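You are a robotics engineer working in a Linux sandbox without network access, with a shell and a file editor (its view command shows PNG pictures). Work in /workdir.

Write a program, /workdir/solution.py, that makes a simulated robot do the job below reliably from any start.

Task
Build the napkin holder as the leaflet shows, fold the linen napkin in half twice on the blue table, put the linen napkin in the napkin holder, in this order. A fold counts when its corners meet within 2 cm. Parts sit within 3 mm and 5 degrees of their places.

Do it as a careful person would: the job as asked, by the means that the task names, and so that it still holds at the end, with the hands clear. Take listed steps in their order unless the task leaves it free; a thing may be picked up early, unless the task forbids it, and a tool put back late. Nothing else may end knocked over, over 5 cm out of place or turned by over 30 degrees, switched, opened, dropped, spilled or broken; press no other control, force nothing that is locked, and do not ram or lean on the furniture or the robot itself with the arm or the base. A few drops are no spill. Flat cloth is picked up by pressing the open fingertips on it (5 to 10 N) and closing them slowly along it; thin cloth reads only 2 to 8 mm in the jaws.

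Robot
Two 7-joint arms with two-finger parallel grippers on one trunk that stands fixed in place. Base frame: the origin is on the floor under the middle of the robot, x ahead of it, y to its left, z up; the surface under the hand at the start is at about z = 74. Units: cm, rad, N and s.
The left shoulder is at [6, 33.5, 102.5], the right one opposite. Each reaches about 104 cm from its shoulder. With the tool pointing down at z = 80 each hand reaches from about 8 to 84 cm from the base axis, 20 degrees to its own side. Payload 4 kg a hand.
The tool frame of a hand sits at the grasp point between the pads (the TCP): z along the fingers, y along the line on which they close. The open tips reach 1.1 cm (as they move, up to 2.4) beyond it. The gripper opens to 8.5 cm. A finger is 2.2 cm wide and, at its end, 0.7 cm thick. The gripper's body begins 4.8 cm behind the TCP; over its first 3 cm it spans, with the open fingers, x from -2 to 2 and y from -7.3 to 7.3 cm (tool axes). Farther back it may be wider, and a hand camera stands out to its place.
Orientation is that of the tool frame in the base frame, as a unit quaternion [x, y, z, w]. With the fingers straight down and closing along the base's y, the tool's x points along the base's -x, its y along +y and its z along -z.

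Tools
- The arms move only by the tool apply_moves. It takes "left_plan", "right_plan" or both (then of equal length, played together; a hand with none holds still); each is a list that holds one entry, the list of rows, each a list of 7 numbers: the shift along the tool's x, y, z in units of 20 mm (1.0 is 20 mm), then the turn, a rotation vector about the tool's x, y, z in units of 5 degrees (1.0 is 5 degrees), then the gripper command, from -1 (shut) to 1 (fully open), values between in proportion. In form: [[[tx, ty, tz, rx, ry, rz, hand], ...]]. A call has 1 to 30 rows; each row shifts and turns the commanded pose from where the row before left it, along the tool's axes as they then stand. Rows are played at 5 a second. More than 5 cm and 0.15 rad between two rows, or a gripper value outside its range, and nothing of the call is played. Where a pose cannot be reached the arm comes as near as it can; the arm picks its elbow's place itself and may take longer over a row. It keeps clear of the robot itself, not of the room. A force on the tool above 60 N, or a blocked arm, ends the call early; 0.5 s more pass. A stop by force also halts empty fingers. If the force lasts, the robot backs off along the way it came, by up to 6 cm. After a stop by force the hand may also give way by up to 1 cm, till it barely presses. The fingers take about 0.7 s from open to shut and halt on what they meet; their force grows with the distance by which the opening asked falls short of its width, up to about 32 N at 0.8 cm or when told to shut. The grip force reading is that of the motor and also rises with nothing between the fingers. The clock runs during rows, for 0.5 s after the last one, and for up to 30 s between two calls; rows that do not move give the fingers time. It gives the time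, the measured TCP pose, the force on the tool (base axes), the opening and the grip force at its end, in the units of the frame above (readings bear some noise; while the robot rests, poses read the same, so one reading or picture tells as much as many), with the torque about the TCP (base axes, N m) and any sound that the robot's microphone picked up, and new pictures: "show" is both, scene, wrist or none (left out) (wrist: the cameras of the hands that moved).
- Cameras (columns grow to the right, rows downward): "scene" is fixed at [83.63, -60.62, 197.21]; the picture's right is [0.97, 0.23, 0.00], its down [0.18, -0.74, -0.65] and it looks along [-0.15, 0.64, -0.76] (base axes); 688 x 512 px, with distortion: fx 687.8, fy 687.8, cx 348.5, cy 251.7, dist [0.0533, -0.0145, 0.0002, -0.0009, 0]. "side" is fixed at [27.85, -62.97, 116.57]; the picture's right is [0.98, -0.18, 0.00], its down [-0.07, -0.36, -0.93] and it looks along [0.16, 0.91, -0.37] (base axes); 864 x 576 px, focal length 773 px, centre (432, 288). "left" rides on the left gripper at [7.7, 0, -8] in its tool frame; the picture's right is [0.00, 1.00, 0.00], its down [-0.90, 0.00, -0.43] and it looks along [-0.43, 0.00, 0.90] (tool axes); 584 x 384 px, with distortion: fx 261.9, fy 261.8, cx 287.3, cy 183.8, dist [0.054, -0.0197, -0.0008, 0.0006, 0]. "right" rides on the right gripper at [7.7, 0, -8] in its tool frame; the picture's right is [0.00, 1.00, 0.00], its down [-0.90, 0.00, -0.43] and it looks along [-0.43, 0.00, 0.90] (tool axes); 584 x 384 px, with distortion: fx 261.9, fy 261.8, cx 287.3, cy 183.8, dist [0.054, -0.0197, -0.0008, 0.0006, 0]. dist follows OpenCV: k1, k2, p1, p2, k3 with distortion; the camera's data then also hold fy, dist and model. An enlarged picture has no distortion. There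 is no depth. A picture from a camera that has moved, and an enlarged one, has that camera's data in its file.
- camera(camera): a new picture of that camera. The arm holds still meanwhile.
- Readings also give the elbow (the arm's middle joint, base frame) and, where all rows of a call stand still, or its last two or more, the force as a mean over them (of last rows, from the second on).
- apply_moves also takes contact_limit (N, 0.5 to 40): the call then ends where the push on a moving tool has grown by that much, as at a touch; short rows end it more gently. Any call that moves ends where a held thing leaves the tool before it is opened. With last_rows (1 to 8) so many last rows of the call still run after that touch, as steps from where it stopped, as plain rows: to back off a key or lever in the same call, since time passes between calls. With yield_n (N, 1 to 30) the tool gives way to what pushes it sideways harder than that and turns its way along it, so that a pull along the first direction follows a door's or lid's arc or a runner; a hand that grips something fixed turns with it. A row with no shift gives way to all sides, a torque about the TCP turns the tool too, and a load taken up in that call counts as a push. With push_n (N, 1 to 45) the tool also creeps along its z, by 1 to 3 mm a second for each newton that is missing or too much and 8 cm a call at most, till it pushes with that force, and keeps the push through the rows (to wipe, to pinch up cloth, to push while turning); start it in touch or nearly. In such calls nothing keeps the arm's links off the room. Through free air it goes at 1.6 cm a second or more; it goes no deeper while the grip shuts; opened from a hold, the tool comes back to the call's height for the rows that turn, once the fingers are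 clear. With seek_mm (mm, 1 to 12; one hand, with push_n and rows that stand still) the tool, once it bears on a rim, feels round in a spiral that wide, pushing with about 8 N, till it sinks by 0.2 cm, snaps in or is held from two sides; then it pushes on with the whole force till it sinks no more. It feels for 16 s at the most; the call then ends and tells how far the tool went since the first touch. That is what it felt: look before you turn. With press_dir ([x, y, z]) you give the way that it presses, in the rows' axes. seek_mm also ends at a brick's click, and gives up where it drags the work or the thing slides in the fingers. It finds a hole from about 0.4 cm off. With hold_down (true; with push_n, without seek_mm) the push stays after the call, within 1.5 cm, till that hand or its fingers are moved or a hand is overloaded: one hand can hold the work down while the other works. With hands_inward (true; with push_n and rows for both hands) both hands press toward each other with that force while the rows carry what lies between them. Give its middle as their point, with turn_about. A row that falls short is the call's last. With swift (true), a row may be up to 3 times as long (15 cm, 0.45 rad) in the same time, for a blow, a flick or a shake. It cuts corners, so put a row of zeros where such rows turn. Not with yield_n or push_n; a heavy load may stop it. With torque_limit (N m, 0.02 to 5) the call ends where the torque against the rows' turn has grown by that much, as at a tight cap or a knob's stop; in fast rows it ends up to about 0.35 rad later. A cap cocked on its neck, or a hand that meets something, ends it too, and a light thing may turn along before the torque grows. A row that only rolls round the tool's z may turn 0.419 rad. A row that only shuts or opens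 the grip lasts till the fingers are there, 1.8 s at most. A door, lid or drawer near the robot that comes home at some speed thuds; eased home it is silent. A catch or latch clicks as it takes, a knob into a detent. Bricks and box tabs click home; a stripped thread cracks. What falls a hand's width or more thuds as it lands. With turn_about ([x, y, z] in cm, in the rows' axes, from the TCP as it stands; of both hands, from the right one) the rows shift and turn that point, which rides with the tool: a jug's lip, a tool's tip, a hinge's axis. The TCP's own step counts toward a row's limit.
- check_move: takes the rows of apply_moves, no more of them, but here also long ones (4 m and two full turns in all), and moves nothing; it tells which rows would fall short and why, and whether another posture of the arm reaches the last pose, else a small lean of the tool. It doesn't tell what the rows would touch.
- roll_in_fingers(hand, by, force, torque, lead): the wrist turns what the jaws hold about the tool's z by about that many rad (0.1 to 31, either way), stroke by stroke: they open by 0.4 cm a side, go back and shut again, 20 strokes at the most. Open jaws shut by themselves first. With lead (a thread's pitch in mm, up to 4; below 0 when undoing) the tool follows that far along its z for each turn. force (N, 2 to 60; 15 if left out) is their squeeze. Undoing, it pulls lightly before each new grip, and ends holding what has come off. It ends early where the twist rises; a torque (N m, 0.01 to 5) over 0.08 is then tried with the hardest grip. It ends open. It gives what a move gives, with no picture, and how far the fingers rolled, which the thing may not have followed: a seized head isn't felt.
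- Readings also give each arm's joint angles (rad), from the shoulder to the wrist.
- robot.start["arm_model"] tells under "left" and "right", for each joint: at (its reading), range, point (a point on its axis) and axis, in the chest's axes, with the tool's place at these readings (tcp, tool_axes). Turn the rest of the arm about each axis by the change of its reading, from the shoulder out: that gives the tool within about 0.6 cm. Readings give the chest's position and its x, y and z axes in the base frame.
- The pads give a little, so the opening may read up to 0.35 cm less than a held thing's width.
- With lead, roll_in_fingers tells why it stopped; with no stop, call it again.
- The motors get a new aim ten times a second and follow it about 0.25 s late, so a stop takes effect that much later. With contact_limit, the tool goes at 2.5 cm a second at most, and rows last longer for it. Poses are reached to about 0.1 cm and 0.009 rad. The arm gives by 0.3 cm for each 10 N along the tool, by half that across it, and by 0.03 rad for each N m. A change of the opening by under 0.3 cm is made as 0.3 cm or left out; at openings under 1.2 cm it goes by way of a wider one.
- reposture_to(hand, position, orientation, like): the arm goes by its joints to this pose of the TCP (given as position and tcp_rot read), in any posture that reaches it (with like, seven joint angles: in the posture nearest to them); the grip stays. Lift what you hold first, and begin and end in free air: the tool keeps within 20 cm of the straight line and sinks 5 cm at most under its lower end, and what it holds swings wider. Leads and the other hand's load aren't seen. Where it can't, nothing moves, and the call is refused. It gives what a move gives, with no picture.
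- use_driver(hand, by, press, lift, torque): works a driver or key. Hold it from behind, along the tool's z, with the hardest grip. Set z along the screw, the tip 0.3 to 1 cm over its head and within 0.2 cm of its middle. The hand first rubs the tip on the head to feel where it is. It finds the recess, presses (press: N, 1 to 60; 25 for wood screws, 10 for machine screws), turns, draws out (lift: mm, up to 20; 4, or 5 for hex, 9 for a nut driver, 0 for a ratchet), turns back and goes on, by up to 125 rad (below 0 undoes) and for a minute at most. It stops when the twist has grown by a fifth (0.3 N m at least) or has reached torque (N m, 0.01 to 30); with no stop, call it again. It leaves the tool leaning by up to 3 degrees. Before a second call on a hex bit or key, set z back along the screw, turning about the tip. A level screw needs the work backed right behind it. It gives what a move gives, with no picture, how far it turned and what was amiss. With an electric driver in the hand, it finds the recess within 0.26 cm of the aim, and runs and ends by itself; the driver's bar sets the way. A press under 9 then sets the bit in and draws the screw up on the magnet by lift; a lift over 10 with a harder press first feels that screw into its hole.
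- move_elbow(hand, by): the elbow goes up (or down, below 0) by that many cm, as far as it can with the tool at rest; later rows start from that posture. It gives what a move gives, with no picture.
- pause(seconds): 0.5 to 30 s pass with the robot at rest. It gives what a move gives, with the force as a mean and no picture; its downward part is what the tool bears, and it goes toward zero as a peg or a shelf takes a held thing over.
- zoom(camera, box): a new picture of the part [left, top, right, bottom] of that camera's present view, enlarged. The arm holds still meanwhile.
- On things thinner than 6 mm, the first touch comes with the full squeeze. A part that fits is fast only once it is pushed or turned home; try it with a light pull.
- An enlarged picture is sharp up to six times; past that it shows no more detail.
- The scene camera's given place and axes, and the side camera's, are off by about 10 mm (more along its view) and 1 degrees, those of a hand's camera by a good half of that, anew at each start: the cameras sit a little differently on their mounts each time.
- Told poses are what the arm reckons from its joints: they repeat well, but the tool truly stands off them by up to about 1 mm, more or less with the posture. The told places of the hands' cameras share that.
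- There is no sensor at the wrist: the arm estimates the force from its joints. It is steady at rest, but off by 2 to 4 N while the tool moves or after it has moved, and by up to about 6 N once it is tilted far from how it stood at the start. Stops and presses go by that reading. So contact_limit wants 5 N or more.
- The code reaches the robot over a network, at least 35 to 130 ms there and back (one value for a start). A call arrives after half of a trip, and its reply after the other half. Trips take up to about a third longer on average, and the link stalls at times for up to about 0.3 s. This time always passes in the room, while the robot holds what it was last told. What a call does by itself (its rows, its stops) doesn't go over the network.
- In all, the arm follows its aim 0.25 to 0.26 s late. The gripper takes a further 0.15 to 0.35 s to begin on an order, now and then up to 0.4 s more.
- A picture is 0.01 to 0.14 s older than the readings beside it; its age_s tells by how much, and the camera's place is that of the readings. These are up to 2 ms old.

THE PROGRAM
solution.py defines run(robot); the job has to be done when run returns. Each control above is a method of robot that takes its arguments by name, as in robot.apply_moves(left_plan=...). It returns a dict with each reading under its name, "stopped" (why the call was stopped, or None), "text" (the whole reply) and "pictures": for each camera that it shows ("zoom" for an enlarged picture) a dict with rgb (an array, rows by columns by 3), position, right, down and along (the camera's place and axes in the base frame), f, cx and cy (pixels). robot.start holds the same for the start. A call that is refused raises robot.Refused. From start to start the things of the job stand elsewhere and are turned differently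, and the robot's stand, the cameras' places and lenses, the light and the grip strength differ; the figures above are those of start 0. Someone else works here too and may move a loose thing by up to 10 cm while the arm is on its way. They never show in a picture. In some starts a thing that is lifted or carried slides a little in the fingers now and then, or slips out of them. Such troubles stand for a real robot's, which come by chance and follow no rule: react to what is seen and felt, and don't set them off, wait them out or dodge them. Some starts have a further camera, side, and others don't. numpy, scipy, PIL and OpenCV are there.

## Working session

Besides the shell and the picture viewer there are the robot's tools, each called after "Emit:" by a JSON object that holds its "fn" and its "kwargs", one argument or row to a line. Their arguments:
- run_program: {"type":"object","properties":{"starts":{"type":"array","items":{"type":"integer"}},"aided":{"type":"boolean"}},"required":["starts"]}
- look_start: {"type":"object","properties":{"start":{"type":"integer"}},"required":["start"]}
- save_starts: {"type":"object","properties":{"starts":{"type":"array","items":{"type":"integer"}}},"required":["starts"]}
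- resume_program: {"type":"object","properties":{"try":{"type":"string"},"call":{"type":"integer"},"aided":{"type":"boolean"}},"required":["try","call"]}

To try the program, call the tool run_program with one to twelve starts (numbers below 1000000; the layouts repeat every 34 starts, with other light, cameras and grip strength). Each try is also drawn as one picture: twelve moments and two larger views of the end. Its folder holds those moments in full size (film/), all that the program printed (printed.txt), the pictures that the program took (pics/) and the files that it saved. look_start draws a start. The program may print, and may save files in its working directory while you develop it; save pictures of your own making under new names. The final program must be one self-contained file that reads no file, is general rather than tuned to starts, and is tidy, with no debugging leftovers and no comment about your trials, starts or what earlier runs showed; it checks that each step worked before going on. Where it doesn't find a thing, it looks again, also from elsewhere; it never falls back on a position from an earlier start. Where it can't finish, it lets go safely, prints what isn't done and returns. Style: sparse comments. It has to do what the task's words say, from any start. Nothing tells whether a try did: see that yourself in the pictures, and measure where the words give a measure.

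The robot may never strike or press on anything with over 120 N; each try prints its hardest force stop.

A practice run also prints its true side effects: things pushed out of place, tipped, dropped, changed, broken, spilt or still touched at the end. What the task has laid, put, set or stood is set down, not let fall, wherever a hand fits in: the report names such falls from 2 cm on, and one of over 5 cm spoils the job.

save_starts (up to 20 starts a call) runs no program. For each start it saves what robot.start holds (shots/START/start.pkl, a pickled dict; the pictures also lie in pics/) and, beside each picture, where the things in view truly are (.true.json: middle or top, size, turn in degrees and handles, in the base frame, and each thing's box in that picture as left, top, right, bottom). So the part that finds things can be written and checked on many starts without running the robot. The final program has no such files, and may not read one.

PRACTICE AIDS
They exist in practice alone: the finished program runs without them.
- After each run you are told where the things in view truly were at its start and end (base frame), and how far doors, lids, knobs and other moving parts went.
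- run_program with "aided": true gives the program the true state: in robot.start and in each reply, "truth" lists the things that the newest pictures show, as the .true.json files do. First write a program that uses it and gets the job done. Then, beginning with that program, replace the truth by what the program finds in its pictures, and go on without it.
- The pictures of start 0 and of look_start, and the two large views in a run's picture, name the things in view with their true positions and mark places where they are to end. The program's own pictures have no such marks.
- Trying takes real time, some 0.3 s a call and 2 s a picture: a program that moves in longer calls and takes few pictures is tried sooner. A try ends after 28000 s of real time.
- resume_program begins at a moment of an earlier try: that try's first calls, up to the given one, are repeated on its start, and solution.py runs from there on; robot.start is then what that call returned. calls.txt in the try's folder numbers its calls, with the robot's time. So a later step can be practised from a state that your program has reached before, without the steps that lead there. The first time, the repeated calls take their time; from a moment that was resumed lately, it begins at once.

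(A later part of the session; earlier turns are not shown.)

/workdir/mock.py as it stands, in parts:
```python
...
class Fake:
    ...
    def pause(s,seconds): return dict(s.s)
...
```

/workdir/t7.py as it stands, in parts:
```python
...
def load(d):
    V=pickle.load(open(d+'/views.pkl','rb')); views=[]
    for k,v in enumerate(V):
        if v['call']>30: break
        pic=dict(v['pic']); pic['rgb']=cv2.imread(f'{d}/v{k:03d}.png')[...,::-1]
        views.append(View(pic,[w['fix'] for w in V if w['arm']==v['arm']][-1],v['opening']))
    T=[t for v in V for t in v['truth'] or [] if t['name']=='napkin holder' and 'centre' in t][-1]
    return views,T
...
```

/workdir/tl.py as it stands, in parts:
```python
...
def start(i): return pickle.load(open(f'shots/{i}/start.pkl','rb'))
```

View /workdir/start0/pics/000_side.png

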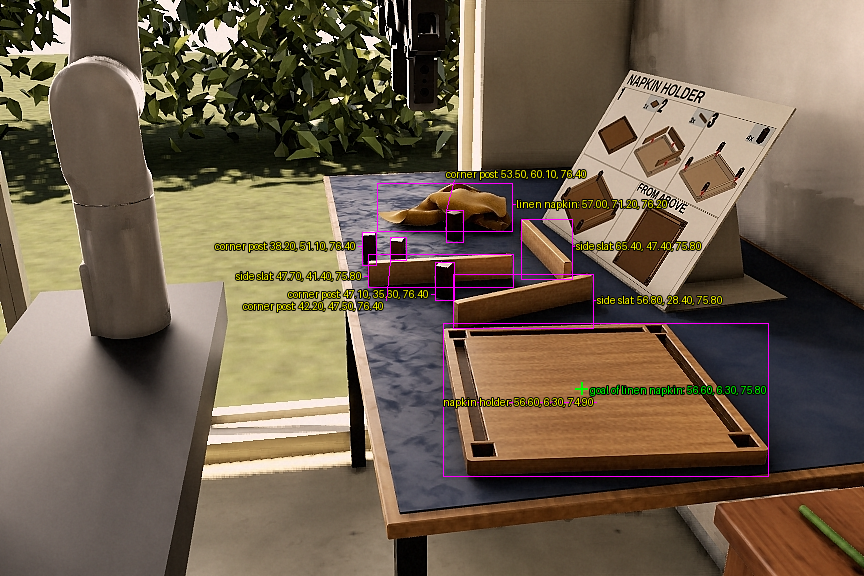

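```bash
cd /workdir; ls; ls runs/047_start0 | head -20; cat mont.py crop.py; nproc; free -g; cat mock.py; python3 -c "
import pickle
V=pickle.load(open('runs/047_start0/views.pkl','rb'))
for t in V[40]['truth']: print(t)
"
```

```text
__pycache__
crop.py
drops.py
exp.py
exp_cycle.py
exp_tuft.py
explib.py
fold_old.py
last.py
lib.py
log.txt
mk.sh
mock.py
mont.py
pics
rooms.pkl
runs
seen.py
shots
solution.py
spairs.py
src
start0
sumry.py
t1.py
t2.py
t3.py
t4.py
t5.py
t6.py
t7.py
t8.py
t9.py
tl.py
undef.py
v
calls.txt
film
film.png
log.txt
pics
printed.txt
solution.py
v000.png
v001.png
v002.png
v003.png
v004.png
v005.png
v006.png
v007.png
v008.png
v009.png
v010.png
v011.png
v012.png
import sys,cv2,numpy as np
def mont(files,cols,out,w=None,labels=None):
    ims=[]
    for i,f in enumerate(files):
        im=cv2.imread(f) if isinstance(f,str) else f.copy()
        if im is None: im=np.zeros((100,100,3),np.uint8)
        if w: im=cv2.resize(im,(w,int(im.shape[0]*w/im.shape[1])),interpolation=cv2.INTER_AREA if w<im.shape[1] else cv2.INTER_CUBIC)
        l=labels[i] if labels else (f[-28:] if isinstance(f,str) else str(i))
        cv2.putText(im,l,(4,14),cv2.FONT_HERSHEY_SIMPLEX,0.45,(0,0,0),3);cv2.putText(im,l,(4,14),cv2.FONT_HERSHEY_SIMPLEX,0.45,(255,255,255),1)
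        ims.append(im)
    H=max(i.shape[0] for i in ims);W=max(i.shape[1] for i in ims)
    rows=(len(ims)+cols-1)//cols
    M=np.zeros((rows*H,cols*W,3),np.uint8)
    for k,im in enumerate(ims):
        M[k//cols*H:k//cols*H+im.shape[0],k%cols*W:k%cols*W+im.shape[1]]=im
    cv2.imwrite(out,M)
if __name__=='__main__':
    mont(sys.argv[4:],int(sys.argv[2]),sys.argv[1],int(sys.argv[3]) or None)
import sys,cv2,numpy as np
out,cols,x0,y0,x1,y1,sc=sys.argv[1],*map(int,sys.argv[2:7]),float(sys.argv[7])
T=[]
for f in sys.argv[8:]:
    im=cv2.resize(cv2.imread(f)[y0:y1,x0:x1],None,fx=sc,fy=sc,interpolation=cv2.INTER_CUBIC); cv2.putText(im,f[-8:-4],(2,12),0,0.45,(255,255,255),1); T.append(im)
T+=[np.zeros_like(T[0])]*(-len(T)%cols)
cv2.imwrite(out,np.vstack([np.hstack(T[i:i+cols]) for i in range(0,len(T),cols)]))
2
               total        used        free      shared  buff/cache   available
Mem:               3           0           3           0           0           3
Swap:              0           0           0
import sys,pickle,os
os.makedirs('/tmp/mock',exist_ok=True); src=open('solution.py').read(); rooms=pickle.load(open('rooms.pkl','rb')); os.chdir('/tmp/mock')
exec(src)
class Fake:
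    def __init__(s):
        s.start={'t':0,'text':'','stopped':None}
        for n,p in (('left',[41,45,109]),('right',[37,0,107])):
            s.start.update({n+'_position':p,n+'_tcp_rot':Rot.from_matrix(down(-2)).as_quat(),n+'_ft_force':[0,0,0],n+'_gripper_width':8.5,n+'_grip_force':0,n+'_joint angles':[0]*7})
        s.s=dict(s.start); s.least=0.3
    def apply_moves(s,**kw):
        for n in ('left','right'):
            if n+'_plan' in kw:
                rows=kw[n+'_plan'][0]; assert 1<=len(rows)<=30
                p=np.array(s.s[n+'_position'],float); R=Rot.from_quat(s.s[n+'_tcp_rot']).as_matrix()
                for r in rows:
                    r=np.array(r); assert np.linalg.norm(r[:3])*2<=5.001 and np.linalg.norm(r[3:6])*math.radians(5)<=0.1501,r
                    p=p+R@r[:3]*2; R=R@Rot.from_rotvec(r[3:6]*math.radians(5)).as_matrix()
                s.s.update({n+'_position':p,n+'_tcp_rot':Rot.from_matrix(R).as_quat(),n+'_gripper_width':max((r[6]+1)*4.25,s.least)})
                a=Arm(None,n); s.s[n+'_joint angles']=[0]*6+[(a.unwound(p,R)-a.bearing(p)+math.pi)*a.roll_sign]
        s.s['t']+=len(rows)*0.2+0.6
        if 'right_position' in s.s:
            g=apart(*[(np.array(s.s[n+'_position'],float),Rot.from_quat(s.s[n+'_tcp_rot']).as_matrix()) for n in ('left','right')])
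            if g<1: print('apart',round(g,1),[x.name+':'+str(x.lineno) for x in traceback.extract_stack()[-7:-4]])
        return dict(s.s)
    def pause(s,seconds): return dict(s.s)
def setup(k):
    d,(rd,T)=list(rooms.items())[k]
    room=Room.__new__(Room); room.__dict__.update(rd); room.grid=Grid((14, -22), (96, 112), 0.3)
    rig=Rig(Fake()); b=Builder(rig); b.room=room; b.base=Box(BASE,T['centre'],turn(UP,math.radians(T['yaw']))); b.filled=GROOVES+HOLES
    return rig,b
def rect(f,c,l,w):
    return Outline(f.grid,f.grid.fill(np.array(c)+np.array([(-l,-w),(l,-w),(l,w),(-l,w)])/2),f.table|True)
Arm.look=lambda s:None
{'name': 'napkin holder', 'centre': [56.2, 6.6, 74.9], 'size': [27.8, 27.8, 1.8], 'yaw': -7.0, 'tilt': 0, 'foot_top_z': [74.0, 75.8]}
{'name': 'corner post', 'centre': [42.6, -4.0, 77.0], 'size': [2.0, 2.0, 4.8], 'yaw': 83.0, 'tilt': 0, 'foot_top_z': [74.6, 79.4]}
{'name': 'corner post', 'centre': [69.9, 17.1, 77.0], 'size': [2.0, 2.0, 4.8], 'yaw': -97.0, 'tilt': 0, 'foot_top_z': [74.6, 79.4]}
{'name': 'corner post', 'centre': [66.8, -7.1, 77.0], 'size': [2.0, 2.0, 4.8], 'yaw': 83.0, 'tilt': 0, 'foot_top_z': [74.6, 79.4]}
{'name': 'corner post', 'centre': [45.6, 20.2, 77.0], 'size': [2.0, 2.0, 4.8], 'yaw': -97.0, 'tilt': 0, 'foot_top_z': [74.6, 79.4]}
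{'name': 'side slat', 'centre': [68.3, 5.0, 76.7], 'size': [21.2, 1.2, 3.6], 'yaw': -97.0, 'tilt': 0, 'foot_top_z': [74.9, 78.5]}
{'name': 'side slat', 'centre': [57.7, 18.6, 76.7], 'size': [21.2, 1.2, 3.6], 'yaw': 173.0, 'tilt': 0, 'foot_top_z': [74.9, 78.5]}
{'name': 'side slat', 'centre': [44.1, 8.1, 76.7], 'size': [21.2, 1.2, 3.6], 'yaw': -97.0, 'tilt': 0, 'foot_top_z': [74.9, 78.5]}
{'name': 'linen napkin', 'centre': [53.7, 34.4, 74.1], 'corners': [[36.0, 25.2, 74.8], [71.2, 24.9, 74.5], [71.6, 42.6, 74.1], [35.6, 42.7, 74.1]], 'top_z': 75.0, 'own_corners': [[36.1, 42.9, 74.1], [35.6, 42.7, 74.1], [71.1, 42.3, 74.1], [71.6, 42.6, 74.1]], 'lies_open': 0.51}
{'name': 'blue table', 'top': [68.5, 49.0, 74.0], 'size': [68.0, 118.0], 'yaw': 180.0}
{'name': 'napkin holder', 'top': [56.2, 6.6, 75.8], 'size': [22.4, 22.4], 'yaw': -7.0}
{'name': 'leaflet', 'centre': [82.6, 46.7, 87.3], 'size': [42.0, 19.3, 26.5], 'yaw': -85.0, 'tilt': 0, 'foot_top_z': [74.0, 100.5]}
```

```bash
cd /workdir; python3 mont.py /tmp/m.png 3 584 runs/047_start0/v038.png runs/047_start0/v040.png runs/047_start0/v041.png runs/047_start0/v042.png runs/047_start0/v043.png runs/047_start0/v044.png; ls runs/047_start0/film runs/047_start0/pics | head -40; ls runs | tr '\n' ' ' | cut -c1-1500
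```

```text
runs/047_start0/film:
00_0s.png
01_35s.png
02_61s.png
03_97s.png
04_125s.png
05_181s.png
06_227s.png
07_339s.png
08_430s.png
09_604s.png
10_710s.png
11_796s.png

runs/047_start0/pics:
000_left.json
000_left.png
000_right.json
000_right.png
000_scene.json
000_scene.png
000_side.json
000_side.png
001_right.json
001_right.png
003_right.json
003_right.png
006_right.json
006_right.png
008_right.json
008_right.png
011_right.json
011_right.png
015_left.json
015_left.png
017_left.json
017_left.png
020_left.json
020_left.png
022_left.json
003_start0 004_start0 005_start0 006_start0 007_start0 008_start0 009_start0 010_start0 011_start0 012_start0 013_start1 013_start18 013_start2 013_start32 013_start5 013_start8 014_start0 014_start15 014_start16 014_start19 014_start23 014_start27 014_start28 014_start3 015_start0 015_start13 015_start20 015_start25 015_start28 015_start31 015_start33 015_start40 015_start45 015_start9 016_start0 016_start16 016_start20 016_start25 016_start3 016_start33 016_start8 016_start9 017_start0 018_start0 019_start0 020_start0 021_start0 022_start0 023_start0 024_start0 025_start0 026_start0 027_start0 028_start0 029_start0 030_start0 031_start0 032_start0 033_start0 034_start0 035_start0 036_start0 037_start0 038_start0 039_start0 039_start13 039_start15 039_start16 039_start19 039_start20 039_start25 039_start27 039_start3 039_start33 039_start8 039_start9 040_start0 040_start13 040_start15 040_start16 040_start19 040_start20 040_start23 040_start25 040_start3 040_start33 040_start61 040_start7 041_start0 042_start0 043_start0 044_start0 045_start0 045_start13 045_start15 045_start16 045_start19 045_start20 045_start23 045_start25 045_start28 045_start3 045_start33 045_start61 046_start0 046_start13 046_start15 046_start16 046_start19 046_start20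 046_start23 046_start25 046_start28 046_start3 046_start33 046_start61 047_start0 047_start15 047_start16 047_start19 047_start20 047_start23 047_start25 047_start28 047_start3 047_start61 047_start8 047_start9 
```

View /tmp/m.png

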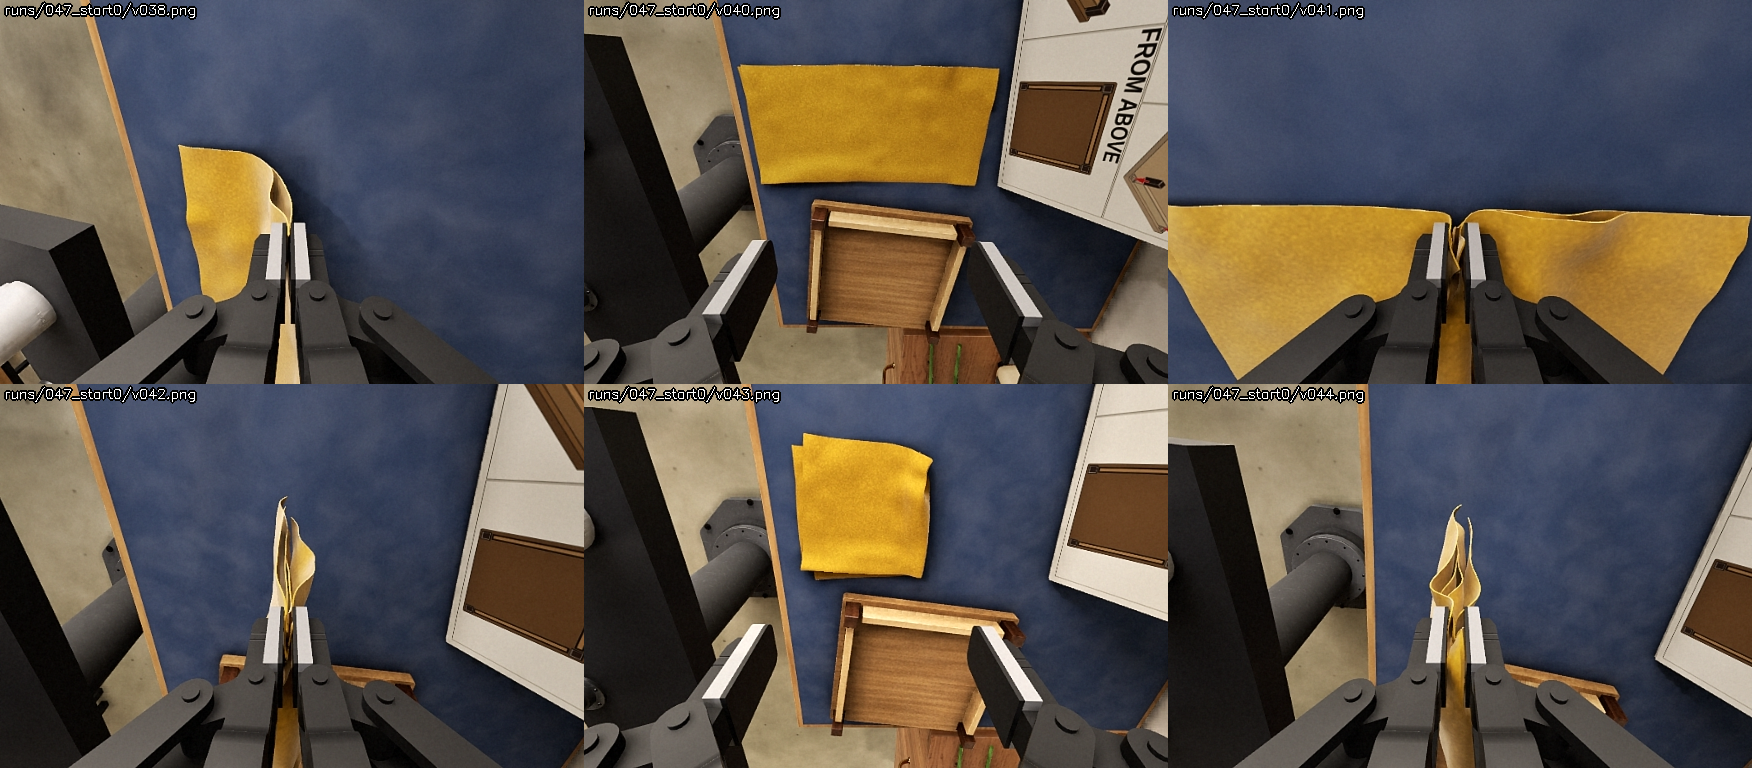

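```bash
cd /workdir; for r in 017 018 019 020 021 022 023 024 025 026 027 028 029 030 031 032 033 034 035 036 037 038 041 042 043 044; do f=runs/${r}_start0/solution.py; echo "$r: $(sed -n '/^def dbg/,$p' $f | grep -E '^def ' | sed 's/def //; s/(.*//' | tr '\n' ' ' | cut -c1-230) | $(head -1 runs/${r}_start0/calls.txt | cut -c1-60) | $(wc -l < runs/${r}_start0/calls.txt)"; done; grep -n '"""' fold_old.py | head -40; sed -n 215,225p runs/047_start0/calls.txt | cut -c1-200
```

```text
017: dbg lean_for tip_pose tip_of pinch aim views_of corners nice snap check run  | 1 0.1 s camera | 183
018: dbg lean_for tip_pose tip_of pinch aim views_of corners nice snap check relc release run  | 1 0.1 s camera | 209
019: dbg lean_for tip_pose tip_of pinch aim views_of corners nice snap check relc release run  | 1 0.1 s camera | 215
020: dbg lean_for tip_pose tip_of pinch aim views_of corners nice snap check relc release run  | 1 0.1 s camera | 207
021: dbg lean_for tip_pose tip_of pinch aim views_of corners nice snap check relc release run  | 1 0.1 s camera | 198
022: dbg lean_for tip_pose tip_of pinch aim views_of corners nice snap check relc release run  | 1 0.1 s camera | 342
023: dbg lean_for tip_pose tip_of pinch aim views_of corners nice snap check relc release run  | 1 0.1 s camera | 227
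024: dbg lean_for tip_pose tip_of pinch aim views_of corners nice snap check relc release run  | 1 0.1 s camera | 225
025: dbg lean_for tip_pose tip_of pinch aim views_of corners nice snap check relc release run  | 1 0.1 s camera | 250
026: dbg lean_for tip_pose tip_of pinch aim views_of corners nice snap check relc release run  | 1 0.1 s camera | 338
027: dbg lean_for tip_pose tip_of pinch aim views_of corners nice snap check relc release lpose side_lean KK run  | 1 0.1 s camera | 248
028: dbg lean_for tip_pose tip_of pinch aim views_of corners nice snap check relc release lpose side_lean KK run  | 1 0.1 s camera | 247
029: dbg lean_for tip_pose tip_of pinch aim views_of corners nice snap check relc release lpose side_lean KK spread run  | 1 0.1 s camera | 299
030: dbg lean_for tip_pose tip_of pinch aim views_of corners nice snap check relc release lpose side_lean KK run  | 1 0.1 s camera | 399
031: dbg lean_for tip_pose tip_of pinch aim views_of corners nice snap check relc release lpose side_lean KK spread pinch2 run  | 1 0.1 s camera | 270
032: dbg lean_for tip_pose tip_of yellow pinch aim views_of corners nice snap check relc release lpose side_lean KK spread pinch2 table_outline overhead run  | 1 0.1 s camera | 268
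033: dbg lean_for tip_pose tip_of yellow pinch aim views_of corners nice snap check relc release lpose side_lean KK spread pinch2 table_outline overhead run  | 1 0.1 s camera | 512
034: dbg lean_for tip_pose tip_of yellow pinch aim views_of corners nice snap check relc release lpose side_lean KK spread pinch2 table_outline overhead run  | 1 0.1 s camera | 253
035: dbg K tip_of tip_pose pinch_pose overhead yellow folder0 run  | 1 0.1 s camera | 264
036: dbg K tip_of tip_pose pinch_pose overhead yellow folder0 variant run  | 1 0.1 s camera | 273
037: dbg K tip_of tip_pose pinch_pose overhead yellow folder0 variant run  | 1 0.1 s camera | 273
038: dbg K tip_of tip_pose pinch_pose overhead yellow folder0 variant run  | 1 0.1 s camera | 277
041: dbg K tip_of tip_pose pinch_pose overhead yellow folder0 kk cycle run  | 1 0.1 s camera | 300
042: dbg K tip_of tip_pose pinch_pose overhead yellow folder0 kk run  | 1 0.1 s camera | 389
043: dbg K tip_of tip_pose pinch_pose overhead yellow folder0 ticket kk gather run  | 1 0.1 s camera | 272
044: dbg K tip_of tip_pose pinch_pose overhead yellow folder0 ticket kk gather run  | 1 0.1 s camera | 277
4:    """A step with the napkin did not work; the work goes on from a fresh look."""
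8:    """Spreads the napkin, folds it twice and lays it in the holder, with both hands."""
25:        """The y of the napkin's right hem, as near to the holder as the leaning right hand allows."""
38:        """Both hands on a line from the right fingertips at start; back swings the tips against the way of laying."""
50:        """Notes the distance between the pinches; gives the line that they lie on."""
56:        """The outline of the napkin, looked for around where it should be."""
89:        """Presses the open fingertips on the cloth and closes them slowly; the hands drift meanwhile."""
108:        """The lowest point of the hanging napkin, from two places of the right hand's camera."""
132:        """Lifts the napkin by a hem near a corner; gives the corner that then hangs lowest."""
159:        """Hangs the napkin from both hands and draws it over the table's near edge, so that it lies out behind them."""
171:        """Gets two neighbouring corners of a crumpled napkin into the hands, and draws it out."""
202:        """The two near corners of the outline, if both hands can take them."""
227:        """The middles of the side hems, if the napkin lies flat enough to tell where they are."""
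239:        """Trails the hanging halves onto the table, sets the fold down at end and lets go of it."""
299:        """Takes the folded napkin by its last fold and trails it over the holder's side onto the base."""
318:        """Lays whatever the hands hold on the table, and lets go."""
215 412.7 s apply_moves
216 416.3 s apply_moves
217 418.3 s apply_moves
218 422.9 s apply_moves
219 423.1 s camera
220 426.8 s apply_moves
221 428.2 s apply_moves
222 429.9 s apply_moves
223 439.1 s apply_moves
224 439.2 s camera
225 441.4 s apply_moves
```

```bash
cd /workdir; for r in 018 020 022 023 024 025; do echo "=== $r"; sed -n '/^def run/,$p' runs/${r}_start0/solution.py | cut -c1-170 | head -26; tail -4 runs/${r}_start0/log.txt | cut -c1-220; done
```

```text
=== 018
def run(robot):
    rig = Rig(robot); L = rig.left; Rt = rig.right
    near=34.5; y0=26
    snap(rig,'start','LR')
    K=corners(rig); C,D=K[1,:2],K[0,:2]; u=unit(D-C); n=-perp(u)
    dC,dD=unit(u+n*0.5),unit(n-u)
    yl=nice(L,D,[angle_of(dD)+k*math.pi/2 for k in (1,-1)])
    pinch(L,D+dD*1.7,yl,3.6)
    yr=nice(Rt,C,[angle_of(dC)+k*math.pi/2 for k in (1,-1)])
    pinch(Rt,C+dC*1.7,yr,3.6); snap(rig,'pinched','LR'); log(relc(rig,L,0),relc(rig,Rt,1),yl,yr)
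    Ln=dist(tip_of(L),tip_of(Rt))-0.3; log('len',Ln)
    def both(c,a,z,yl,yr,least=0.3): return tip_pose(L,at(np.array(c)+heading(a)*Ln,z),yl), tip_pose(Rt,at(c,z),yr,least)
    def run_(ws,step):
        rig.move({L:[w[0] for w in ws],Rt:[w[1] for w in ws]},step=step)
    c=tip_of(Rt)[:2]; a=angle_of(u)
    yl1=nice(L,(40,60),[math.pi/2,-math.pi/2]); log(yl1)
    yl1=-math.pi/2 if math.sin(yl)<0 else math.pi/2
    run_([both(c,a,86,yl,yr),both((near+16,y0+3),(a+math.pi/2)/2,104,yl1,-math.pi/2-0.3),both((near+8,y0+3),math.pi/2,116,yl1,-math.pi/2-0.2,0.5)],3); snap(rig,'stretched
    run_([both((near-4,y0+3),math.pi/2,116,yl1,-math.pi/2-0.2),both((near-4,y0+3),math.pi/2,92,yl1,-math.pi/2-0.2)],3); snap(rig,'low','LR')
    run_([both((near+6,y0+2),math.pi/2,82,yl1,-math.pi/2-0.3),both((near+28,y0+1.5),math.pi/2,77,yl1+0.6,-2.2),both((near+36.5,y0+1.5),math.pi/2,74.8,yl1+0.6,-2.3)],2); s
    release(rig,(L,Rt)); L.look(); Rt.look()
    Rt.go((36,0,105),down(-2.2))
    views_of(L,np.array([near+18,45.]),46,2); snap(rig,'end','')
[343s c14 v1] low L p=[30.54 61.25 94.42] F=[0.9 0.4 1.6] w=0.17 gf=31.6 R p=[30.33 28.37 94.26] F=[-0.5 -0.4  0. ] w=0.0 gf=23.4 nap=[[30.5, 61.0, 91.9], [29.2, 59.3, 58.2], [32.6, 56.7, 44.5], [24.8, 60.4, 61.1]] open=
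[348s c16 v1] laid L p=[71.04 59.74 77.23] F=[2.3 0.3 1.4] w=0.17 gf=32.1 R p=[69.99 26.52 76.94] F=[ 0.2  3.5 -1.1] w=0.0 gf=23.8 nap=[[71.1, 59.7, 74.7], [37.4, 61.7, 74.2], [31.0, 51.8, 64.8], [39.2, 58.0, 74.8]] open
[-0.05 -0.01  0.08] [  3.22 -47.87  -0.07]
[363s c26 v5] end nap=[[70.9, 58.7, 75.4], [37.4, 61.7, 74.2], [31.6, 51.8, 64.6], [39.2, 58.0, 74.8]] open=0.34 top=76.2
=== 020
def run(robot):
    rig = Rig(robot); L = rig.left; Rt = rig.right
    near=34.5; y0=26
    snap(rig,'start','LR')
    L.width=Rt.width=0
    release(rig,[L]); snap(rig,'rel')
    K=corners(rig); C,D=K[1,:2],K[0,:2]; u=unit(D-C); n=-perp(u)
    dD=unit(n-u)
    yl=nice(L,D,[angle_of(dD)+k*math.pi/2 for k in (1,-1)])
    pinch(L,D+dD*1.7,yl,3.6); yr=split(Rt.R)[0]
    snap(rig,'pinched','LR'); log(relc(rig,L,0),relc(rig,Rt,1),yl,yr)
    Ln=dist(tip_of(L),tip_of(Rt))+0.3; log('len',Ln)
    def both(c,a,z,yl,yr,least=0.3): return tip_pose(L,at(np.array(c)+heading(a)*Ln,z),yl), tip_pose(Rt,at(c,z),yr,least)
    def run_(ws,step):
        rig.move({L:[w[0] for w in ws],Rt:[w[1] for w in ws]},step=step)
    c=tip_of(Rt)[:2]; a=angle_of(u)
    yl1=nice(L,(40,60),[math.pi/2,-math.pi/2]); log(yl1)
    yl1=-math.pi/2 if math.sin(yl)<0 else math.pi/2
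    run_([both(c,a,86,yl,yr),both((near+16,y0+3),(a+math.pi/2)/2,104,yl1,-math.pi/2-0.3),both((near+8,y0+3),math.pi/2,116,yl1,-math.pi/2-0.2,0.5)],3); snap(rig,'stretched
    run_([both((near-4,y0+3),math.pi/2,116,yl1,-math.pi/2-0.2),both((near-4,y0+3),math.pi/2,92,yl1,-math.pi/2-0.2)],3); snap(rig,'low','LR')
    run_([both((near+6,y0+2),math.pi/2,82,yl1,-math.pi/2-0.3),both((near+26,y0+1.5),math.pi/2,77,yl1+0.6,-2.2),both((near+33,y0+1.5),math.pi/2,74.8,yl1+0.6,-2.3)],2); sna
    rig.play({a:[(a.p,a.R,w) for w in (1,2,3,3,3,3)] for a in (L,Rt)}); snap(rig,'opened'); L.look(); Rt.look()
    rig.move({a:[(a.p+at(d,0)*5,None)] for a,d in ((L,unit([1,1])),(Rt,unit([1,-0.5])))},step=0.7); snap(rig,'stroked'); L.look(); Rt.look()
    rig.move({a:[(a.p+UP*3,None),(a.p+UP*14-a.R[:,2]*4-[5,0,0],None)] for a in (L,Rt)},step=2.5)
    Rt.go((36,0,105),down(-2.2))
    views_of(L,np.array([near+18,45.]),46,2); snap(rig,'end','')
[ 0.19 -0.11  0.07] [-1.41  0.01 -4.28]
[341s c18 v1] opened nap=[[66.3, 56.6, 75.2], [66.8, 26.2, 77.9], [43.4, 20.6, 77.3], [34.6, 53.0, 74.1]] open=0.84 top=78.4
[344s c22 v3] stroked nap=[[64.2, 58.2, 74.2], [71.9, 25.4, 76.7], [43.5, 20.6, 77.3], [34.6, 53.0, 74.1]] open=0.87 top=77.3
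[356s c31 v7] end nap=[[64.1, 58.2, 74.2], [72.2, 24.8, 75.2], [43.5, 20.6, 77.3], [34.6, 53.0, 74.1]] open=0.88 top=77.3
=== 022
def run(robot):
    rig = Rig(robot); L = rig.left; Rt = rig.right
    near=34.5; H=math.pi/2
    def K():
        rig.call('camera',camera='scene'); return corners(rig)
    # shift away from the holder
    k=K(); pinch(L,k[3,:2]+[1.5,-1.5],nice(L,k[3],[0.6,0.6+math.pi]),3.6); L.via([(L.p+UP*1,None),(L.p+[-1,7,1],None)],step=1.5); L.grip(4,rows=3); L.go(L.p+UP*6)
    for arm,i,j in ((Rt,2,3),(L,3,2)):
      for name,cl,ctr,w,F in (('a',(1,1),(1.2,1.2),3.6,7),('a',(1,1),(1.5,1.5),3.6,10),('c',(0,1),(1.0,1.8),3.6,8),('d',(1,0),(1.8,1.0),3.6,8),('b',(1,-1),(2,2),3.4,8)):
        k=K(); A,B=k[i,:2],k[j,:2]; u=unit(B-A); n=perp(u)*np.sign(perp(u)[0]); F2=np.array([u,n])
        c=np.array(cl)@F2; q=A+np.array(ctr)@F2
        pinch(arm,q,nice(arm,A,[angle_of(c)+s*H for s in (1,-1)]),w,F,high=80)
        k1=K(); t=tip_of(arm)
        arm.go(arm.p+UP*4,step=2); k2=K(); t2=tip_of(arm); arm.look()
        arm.go(arm.p-UP*3.3,step=2); arm.grip(5,rows=3); arm.go(arm.p+UP*4); k3=K()
        log(name,w,F,'tip rel',F2@(k1[i]-t)[:2],'lifted',F2@(k2[i]-t2)[:2],round(k2[i,2]-t2[2],1),'after',F2@(k3[i]-t)[:2],k3[i,2],'moved',F2@(k3[i]-k[i])[:2],'other',F2@
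      arm.go(at(arm.p,100))
      if arm is Rt: arm.go((36,0,105),down(-2.2))
    snap(rig,'end')
d 3.6 8 tip rel [-1.92 -0.64] lifted [-1.64 -0.97] -4.1 after [-4.65 -0.06] 69.7 moved [-2.95  1.06] other [-2.26 -0.81]
  pinch left [36.48 60.1 ] lean 0.00 F 1.3 2.0 9.4 10.3 z 0.12 0.10 0.18 w=0.13 gf=8.6 t=542.6
b 3.4 8 tip rel [-2.95 -2.33] lifted [-2.84 -2.4 ] -7.6 after [-1.48 -1.98] 68.1 moved [0.5  0.05] other [-0.02  0.2 ]
[550s c153 v9] end nap=[[56.0, 66.0, 75.5], [59.2, 31.6, 75.4], [31.5, 29.8, 70.2], [34.7, 61.8, 68.1]] open=0.76 top=76.1
=== 023
def run(robot):
    rig = Rig(robot); L = rig.left; Rt = rig.right
    near=34.5; H=math.pi/2; y0=27
    def K(tag=None):
        rig.call('camera',camera='scene')
        if tag: st(rig,tag,'')
        return corners(rig)
    for arm,i,j in ((Rt,2,3),(L,3,2)):
        k=K(); A,B=k[i,:2],k[j,:2]; u=unit(B-A); n=perp(u)*np.sign(perp(u)[0])
        pinch(arm,A+u*0.8+n*1.8,angle_of(n)-H,3.8,8,high=84)
    k=K('pinched'); log(relc(rig,L,3),relc(rig,Rt,2))
    Ln=dist(tip_of(L),tip_of(Rt))+0.2; log(Ln)
    def both(x,z,a=H,y=y0,least=0.15): return tip_pose(L,at(np.array([x,y])+heading(a)*Ln,z),a-2*H), tip_pose(Rt,[x,y,z],a-2*H,least)
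    def run_(ws,step): rig.move({L:[w[0] for w in ws],Rt:[w[1] for w in ws]},step=step)
    c=tip_of(Rt); a=angle_of(tip_of(L)-c)
    run_([both(c[0],84,a,c[1]),both(near+10,104,least=0.3),both(near+4,113,least=0.5),both(near-4,112,least=0.4)],3); K('hang'); L.look(); Rt.look()
    run_([both(near-4,94,least=0.3),both(near+6,86),both(near+22,86),both(near+30,86)],2); K('drawn'); log('calls',rig.calls)
    run_([both(near+22,90),both(near+12,88)],1.5); k=K('back'); L.look(); Rt.look()
    A,B=sorted([k[0],k[1]],key=lambda q:q[1]); u=unit(B-A)[:2]; n=-perp(u)
    def put(dn,z): return tip_pose(L,at(B[:2]-u*0.9+n*dn,z),angle_of(n)-H), tip_pose(Rt,at(A[:2]+u*0.9+n*dn,z),angle_of(n)-H)
    run_([put(5,82),put(2.4,77),put(2.0,75.2)],1); K('put'); L.look(); Rt.look(); log(tip_of(L),tip_of(Rt),'calls',rig.calls)
    rig.play({a:[(a.p,a.R,w) for w in (1,2,3,4,5,5)] for a in (L,Rt)}); K('opened'); L.look(); Rt.look()
    rig.move({a:[(a.p+UP*4,None),(a.p+UP*14,None)] for a in (L,Rt)},step=2.5); K('up'); L.look(); Rt.look()
    Rt.go((36,0,105),down(-2.2))
    L.go(*aim((near+12,45),-H,0.0,42),width=8.5); L.look(); log('calls',rig.calls)
[40.34 60.48 75.12] [40.16 27.52 75.31] calls 27
[386s c29 v5] opened nap=[[38.5, 61.5, 74.1], [38.1, 26.6, 74.1], [42.5, 27.5, 77.3], [38.7, 57.3, 74.2]] open=0.48 top=77.3
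[389s c33 v7] up nap=[[38.4, 61.5, 74.1], [38.1, 26.6, 74.1], [43.9, 27.0, 74.5], [38.7, 57.3, 74.2]] open=0.48 top=75.9
calls 38
=== 024
def run(robot):
    rig = Rig(robot); L = rig.left; Rt = rig.right
    near=34.5; H=math.pi/2; y0=27; L.width=Rt.width=0
    def K(tag=None):
        rig.call('camera',camera='scene')
        if tag: st(rig,tag,'')
        return corners(rig)
    def run_(ws,step): rig.move({L:[w[0] for w in ws],Rt:[w[1] for w in ws]},step=step)
    k=K()
    A,B=sorted([k[0],k[1]],key=lambda q:q[1]); u=unit(B-A)[:2]; n=-perp(u)
    def pose(arm,tip,lean):
        R=down(angle_of(n)-H,n*lean+(u*0.3 if arm is Rt else 0)); return tip-R[:,2]*2.45,R
    def put(dn,h,lean): return pose(L,at(B[:2]-u*0.35+n*dn,74+h),lean), pose(Rt,at(A[:2]+u*0.35+n*dn,74+h),lean)
    run_([put(19,12,0.3),put(14,9,0.4)],1.5); K('back'); L.look(); Rt.look()
    run_([put(9,5,0.5),put(5.5,2.4,0.55),put(2.8,1.4,0.55)],1); K('put'); L.look(); Rt.look(); log(tip_of(L),tip_of(Rt),'calls',rig.calls)
    rig.play({a:[(a.p-at(n,0)*d,a.R,w) for d,w in ((0,0.5),(0,1.0),(0.2,1.4),(0.5,1.8),(0.8,2),(1.0,2))] for a in (L,Rt)}); K('opened'); L.look(); Rt.look()
    rig.move({a:[(a.p-at(n,0)*3+UP*0.5,None),(a.p-at(n,0)*4+UP*10,None)] for a in (L,Rt)},step=1); K('up'); L.look(); Rt.look()
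[382s c7 v1] put nap=[[38.2, 61.5, 74.1], [38.1, 26.6, 74.1], [40.4, 26.3, 76.0], [41.2, 61.4, 75.5]] open=0.52 top=76.5
[41.26 61.12 75.49] [40.88 26.9  75.31] calls 9
[385s c11 v3] opened nap=[[38.2, 61.5, 74.1], [38.1, 26.6, 74.1], [39.5, 26.8, 74.7], [40.3, 61.4, 74.3]] open=0.52 top=75.7
[390s c15 v5] up nap=[[38.2, 61.5, 74.1], [38.1, 26.6, 74.1], [39.5, 26.8, 74.7], [40.3, 61.4, 74.3]] open=0.52 top=75.7
=== 025
def run(robot):
    rig = Rig(robot); L = rig.left; Rt = rig.right
    near=34.5; H=math.pi/2
    def K(tag=None):
        rig.call('camera',camera='scene')
        if tag: st(rig,tag,'')
        return corners(rig)
    Rt.go((26,-34,108),down(-2.5))
    k=K(); A,B=k[1,:2],k[0,:2]; u=unit(B-A); n=-perp(u); yaw=angle_of(-u)
    off=4.6
    pinch(L,B+n*off-u*1.0,yaw,3.8,8,tilt=-u*0.35,high=84); K('pinched'); L.look(); log('calls',rig.calls)
    def pose(s,h,lean,dn=0):
        R=down(yaw,u*lean); return at(A+n*(off+dn)+u*s,74+h)-R[:,2]*2.45,R
    L.via([pose(32,5,-0.25),pose(26,11,0),pose(18,13,0.4)],step=1.5); K('top'); L.look()
    L.via([pose(11,10,0.8),pose(5,5,1.05)],step=1.5); K('late'); L.look()
    L.via([pose(1.2,2.4,1.15)],step=1); K('put'); L.look(); log(tip_of(L),'calls',rig.calls)
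    L.grip(4.5,rows=5); K('opened'); L.look()
    L.via([(L.p-L.R[:,2]*4,None),(L.p-L.R[:,2]*4+UP*10,None)],step=1.5); K('up')
    L.go(*aim((near+12,36),-H,0.25,34),width=8.5); L.look(); log('calls',rig.calls)
[42.73 28.13 76.93] calls 18
[419s c20 v3] opened nap=[[32.4, 54.5, 74.3], [38.3, 26.7, 74.1], [40.3, 26.0, 74.8], [40.0, 30.2, 74.7]] open=0.38 top=77.4
[422s c23 v4] up nap=[[32.4, 54.5, 74.3], [38.3, 26.7, 74.1], [40.3, 26.0, 74.8], [40.0, 30.2, 74.7]] open=0.38 top=77.4
calls 25
```

```bash
cd /workdir; cp exp.py exp_047.py; cat > solution.py <<'E'
import time
def run(robot):
    print('begin',time.ctime(),robot.start['t'])
    for k in range(6): robot.camera(camera='left')
    robot.pause(seconds=20)
    print('end',time.ctime())
    m=robot.start.get('arm_model'); print(m)
E
```

```text
(no output)
```

Emit:
{"fn": "resume_program", "kwargs": {
  "try": "047_start0",
  "call": 2
}}

```text
start 0: the program ran to its end; ended at 24 s after 7 calls; force stops 0; side effects: none; picture: runs/048_start0/film.png
truly, at the start (base frame, cm): napkin holder middle [56.6, 6.3, 74.9], turned -6.0 degrees; corner post middle [38.2, 51.1, 76.4], turned 84.0 degrees; corner post middle [47.1, 35.6, 76.4], turned -125.0 degrees; corner post middle [53.5, 60.1, 76.4], turned 125.0 degrees; corner post middle [42.2, 47.5, 76.4], turned -111.0 degrees; side slat middle [56.8, 28.4, 75.8], turned -163.0 degrees; side slat middle [47.7, 41.4, 75.8], turned 179.0 degrees; side slat middle [65.4, 47.4, 75.8], turned -89.0 degrees; linen napkin middle [57.0, 71.2, 76.2], its own corners [[57.9, 68.5, 74.6], [64.5, 63.5, 74.9], [65.4, 71.6, 77.6], [42.3, 77.5, 74.2]], 24% lying open; blue table top [68.5, 49.0, 74.0], turned 180.0 degrees; napkin holder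 top [56.6, 6.3, 75.8], turned -6.0 degrees
truly, at the end (base frame, cm): napkin holder middle [56.6, 6.3, 74.9], turned -6.0 degrees; corner post middle [38.2, 51.1, 76.4], turned 84.0 degrees; corner post middle [47.1, 35.6, 76.4], turned -125.0 degrees; corner post middle [53.5, 60.1, 76.4], turned 125.0 degrees; corner post middle [42.2, 47.5, 76.4], turned -111.0 degrees; side slat middle [56.8, 28.4, 75.8], turned -163.0 degrees; side slat middle [47.7, 41.4, 75.8], turned 179.0 degrees; side slat middle [65.4, 47.4, 75.8], turned -89.0 degrees; linen napkin middle [57.0, 71.2, 76.2], its own corners [[57.9, 68.5, 74.6], [64.5, 63.5, 74.9], [65.4, 71.6, 77.6], [42.3, 77.5, 74.2]], 24% lying open; blue table top [68.5, 49.0, 74.0], turned 180.0 degrees; napkin holder top [56.6, 6.3, 75.8], turned -6.0 degrees; leaflet middle [82.6, 46.7, 87.3], turned -85.0 degrees
begin Fri Dec 25 18:50:10 2026 2.2
end Fri Dec 25 18:50:31 2026
{'left': {'at': [-0.01868, 0.14364, 0.36442, 1.56434, -0.05201, 1.44251, -2.75378], 'range': [[-3.05433, 3.05433], [-2.19911, 2.19911], [-3.05433, 3.05433], [0.03491, 2.53073], [-3.05433, 3.05433], [-2.04204, 2.04204], [-3.05433, 3.05433]], 'point': [[6.0, 33.0, -12.84], [5.99, 33.54, 0.0], [8.99, 34.23, 20.82], [12.23, 33.7, 41.61], [31.62, 40.89, 38.92], [41.36, 44.83, 37.57], [41.38, 44.81, 20.83]], 'axis': [[0.0, 0.0, -1.0], [-0.0187, 0.9998, 0.0], [0.1431, 0.0027, 0.9897], [-0.37, 0.9276, 0.051], [0.9188, 0.3735, -0.1274], [-0.3767, 0.9263, -0.0006], [0.0008, -0.0003, -1.0]], 'slides': [False, False, False, False, False, False, False], 'tcp': [41.39, 44.8, 6.62], 'tool_axes': [[-1.0, 0.0016, -0.0008], [0.0016, 1.0, -0.0003], [0.0008, -0.0003, -1.0]]}, 'right': {'at': [0.86359, 0.35727, 0.08308, 1.32156, -0.03002, 1.46625, 2.35829],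 'range': [[-3.05433, 3.05433], [-2.19911, 2.19911], [-3.05433, 3.05433], [0.03491, 2.53073], [-3.05433, 3.05433], [-2.04204, 2.04204], [-3.05433, 3.05433]], 'point': [[6.0, -33.0, -12.84], [6.41, -33.35, 0.0], [11.67, -28.17, 19.71], [16.0, -22.13, 39.4], [30.25, -7.07, 37.16], [37.7, 0.37, 36.03], [37.65, 0.37, 19.28]], 'axis': [[0.0, 0.0, 1.0], [-0.7602, 0.6497, 0.0], [-0.2272, -0.2658, -0.9369], [-0.7071, 0.7065, -0.029], [-0.705, -0.7011, 0.1067], [-0.7051, 0.7091, 0.0008], [0.0022, 0.0011, 1.0]], 'slides': [False, False, False, False, False, False, False], 'tcp': [37.62, 0.35, 5.08], 'tool_axes': [[-1.0, 0.0007, 0.0022], [0.0007, 1.0, -0.0011], [-0.0022, -0.0011, -1.0]]}}
```

Emit:
{"fn": "resume_program", "kwargs": {
  "try": "047_start16",
  "call": 2
}}

```text
start 16: the program ran to its end; ended at 24 s after 7 calls; force stops 0; side effects: none; picture: runs/049_start16/film.png
truly, at the start (base frame, cm): napkin holder middle [49.5, 8.9, 74.9], turned 158.0 degrees; corner post middle [54.8, 35.9, 76.4], turned -135.0 degrees; corner post middle [39.3, 55.0, 76.4], turned -9.0 degrees; corner post middle [59.2, 30.1, 76.4], turned 111.0 degrees; corner post middle [56.0, 42.9, 76.4], turned -124.0 degrees; side slat middle [51.5, 54.1, 75.8], turned -133.0 degrees; side slat middle [36.5, 39.3, 75.8], turned -111.0 degrees; side slat middle [61.5, 47.0, 75.8], turned -89.0 degrees; linen napkin middle [50.5, 72.8, 75.8], its own corners [[52.6, 70.7, 75.1], [58.5, 66.8, 74.6], [49.1, 65.2, 74.1], [37.3, 81.3, 74.2]], 27% lying open; blue table top [63.5, 49.0, 74.0], turned 180.0 degrees; napkin holder top [49.5, 8.9, 75.8], turned 158.0 degrees; leaflet middle [80.0, 52.1, 87.3], turned -91.0 degrees
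truly, at the end (base frame, cm): napkin holder middle [49.5, 8.9, 74.9], turned 158.0 degrees; corner post middle [54.8, 35.9, 76.4], turned -135.0 degrees; corner post middle [39.3, 55.0, 76.4], turned -9.0 degrees; corner post middle [59.2, 30.1, 76.4], turned 111.0 degrees; corner post middle [56.0, 42.9, 76.4], turned -124.0 degrees; side slat middle [51.5, 54.1, 75.8], turned -133.0 degrees; side slat middle [36.5, 39.3, 75.8], turned -111.0 degrees; side slat middle [61.5, 47.0, 75.8], turned -89.0 degrees; linen napkin middle [50.5, 72.8, 75.8], its own corners [[52.6, 70.7, 75.1], [58.5, 66.8, 74.6], [49.1, 65.2, 74.1], [37.3, 81.3, 74.2]], 27% lying open; blue table top [63.5, 49.0, 74.0], turned 180.0 degrees; napkin holder top [49.5, 8.9, 75.8], turned 158.0 degrees; leaflet middle [80.0, 52.1, 87.3], turned -91.0 degrees
begin Fri Dec 25 18:51:16 2026 1.9
end Fri Dec 25 18:51:50 2026
{'left': {'at': [-0.11467, 0.52447, 0.56723, 1.32767, -0.27821, 1.36816, -2.46563], 'range': [[-3.05433, 3.05433], [-2.19911, 2.19911], [-3.05433, 3.05433], [0.03491, 2.53073], [-3.05433, 3.05433], [-2.04204, 2.04204], [-3.05433, 3.05433]], 'point': [[6.0, 33.0, -12.84], [5.94, 33.53, 0.0], [16.33, 35.37, 18.21], [27.15, 36.08, 36.25], [43.44, 48.35, 31.88], [51.54, 54.83, 29.74], [51.55, 54.81, 13.0]], 'axis': [[0.0, 0.0, -1.0], [-0.1144, 0.9934, 0.0], [0.4975, 0.0573, 0.8656], [-0.5584, 0.7847, 0.269], [0.7641, 0.6129, -0.2015], [-0.6257, 0.7801, 0.0], [-0.0003, -0.0002, -1.0]], 'slides': [False, False, False, False, False, False, False], 'tcp': [51.54, 54.81, -1.21], 'tool_axes': [[-1.0, -0.0001, 0.0003], [-0.0001, 1.0, -0.0002], [-0.0003, -0.0002, -1.0]]}, 'right': {'at': [0.80966, 0.43563, -0.03456, 1.49714, 0.01466, 1.21039, 2.29284], 'range': [[-3.05433, 3.05433], [-2.19911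, 2.19911], [-3.05433, 3.05433], [0.03491, 2.53073], [-3.05433, 3.05433], [-2.04204, 2.04204], [-3.05433, 3.05433]], 'point': [[6.0, -33.0, -12.84], [6.39, -33.37, 0.0], [12.98, -27.38, 19.07], [18.63, -20.53, 38.15], [31.07, -5.5, 30.78], [37.62, 1.93, 27.03], [37.58, 1.93, 10.29]], 'axis': [[0.0, 0.0, 1.0], [-0.724, 0.6898, 0.0], [-0.2911, -0.3056, -0.9066], [-0.7452, 0.6667, 0.0146], [-0.6198, -0.7004, 0.354], [-0.7487, 0.6629, 0.0009], [0.0016, 0.0004, 1.0]], 'slides': [False, False, False, False, False, False, False], 'tcp': [37.56, 1.92, -3.92], 'tool_axes': [[-1.0, 0.0028, 0.0016], [0.0028, 1.0, -0.0004], [-0.0016, -0.0004, -1.0]]}}
```

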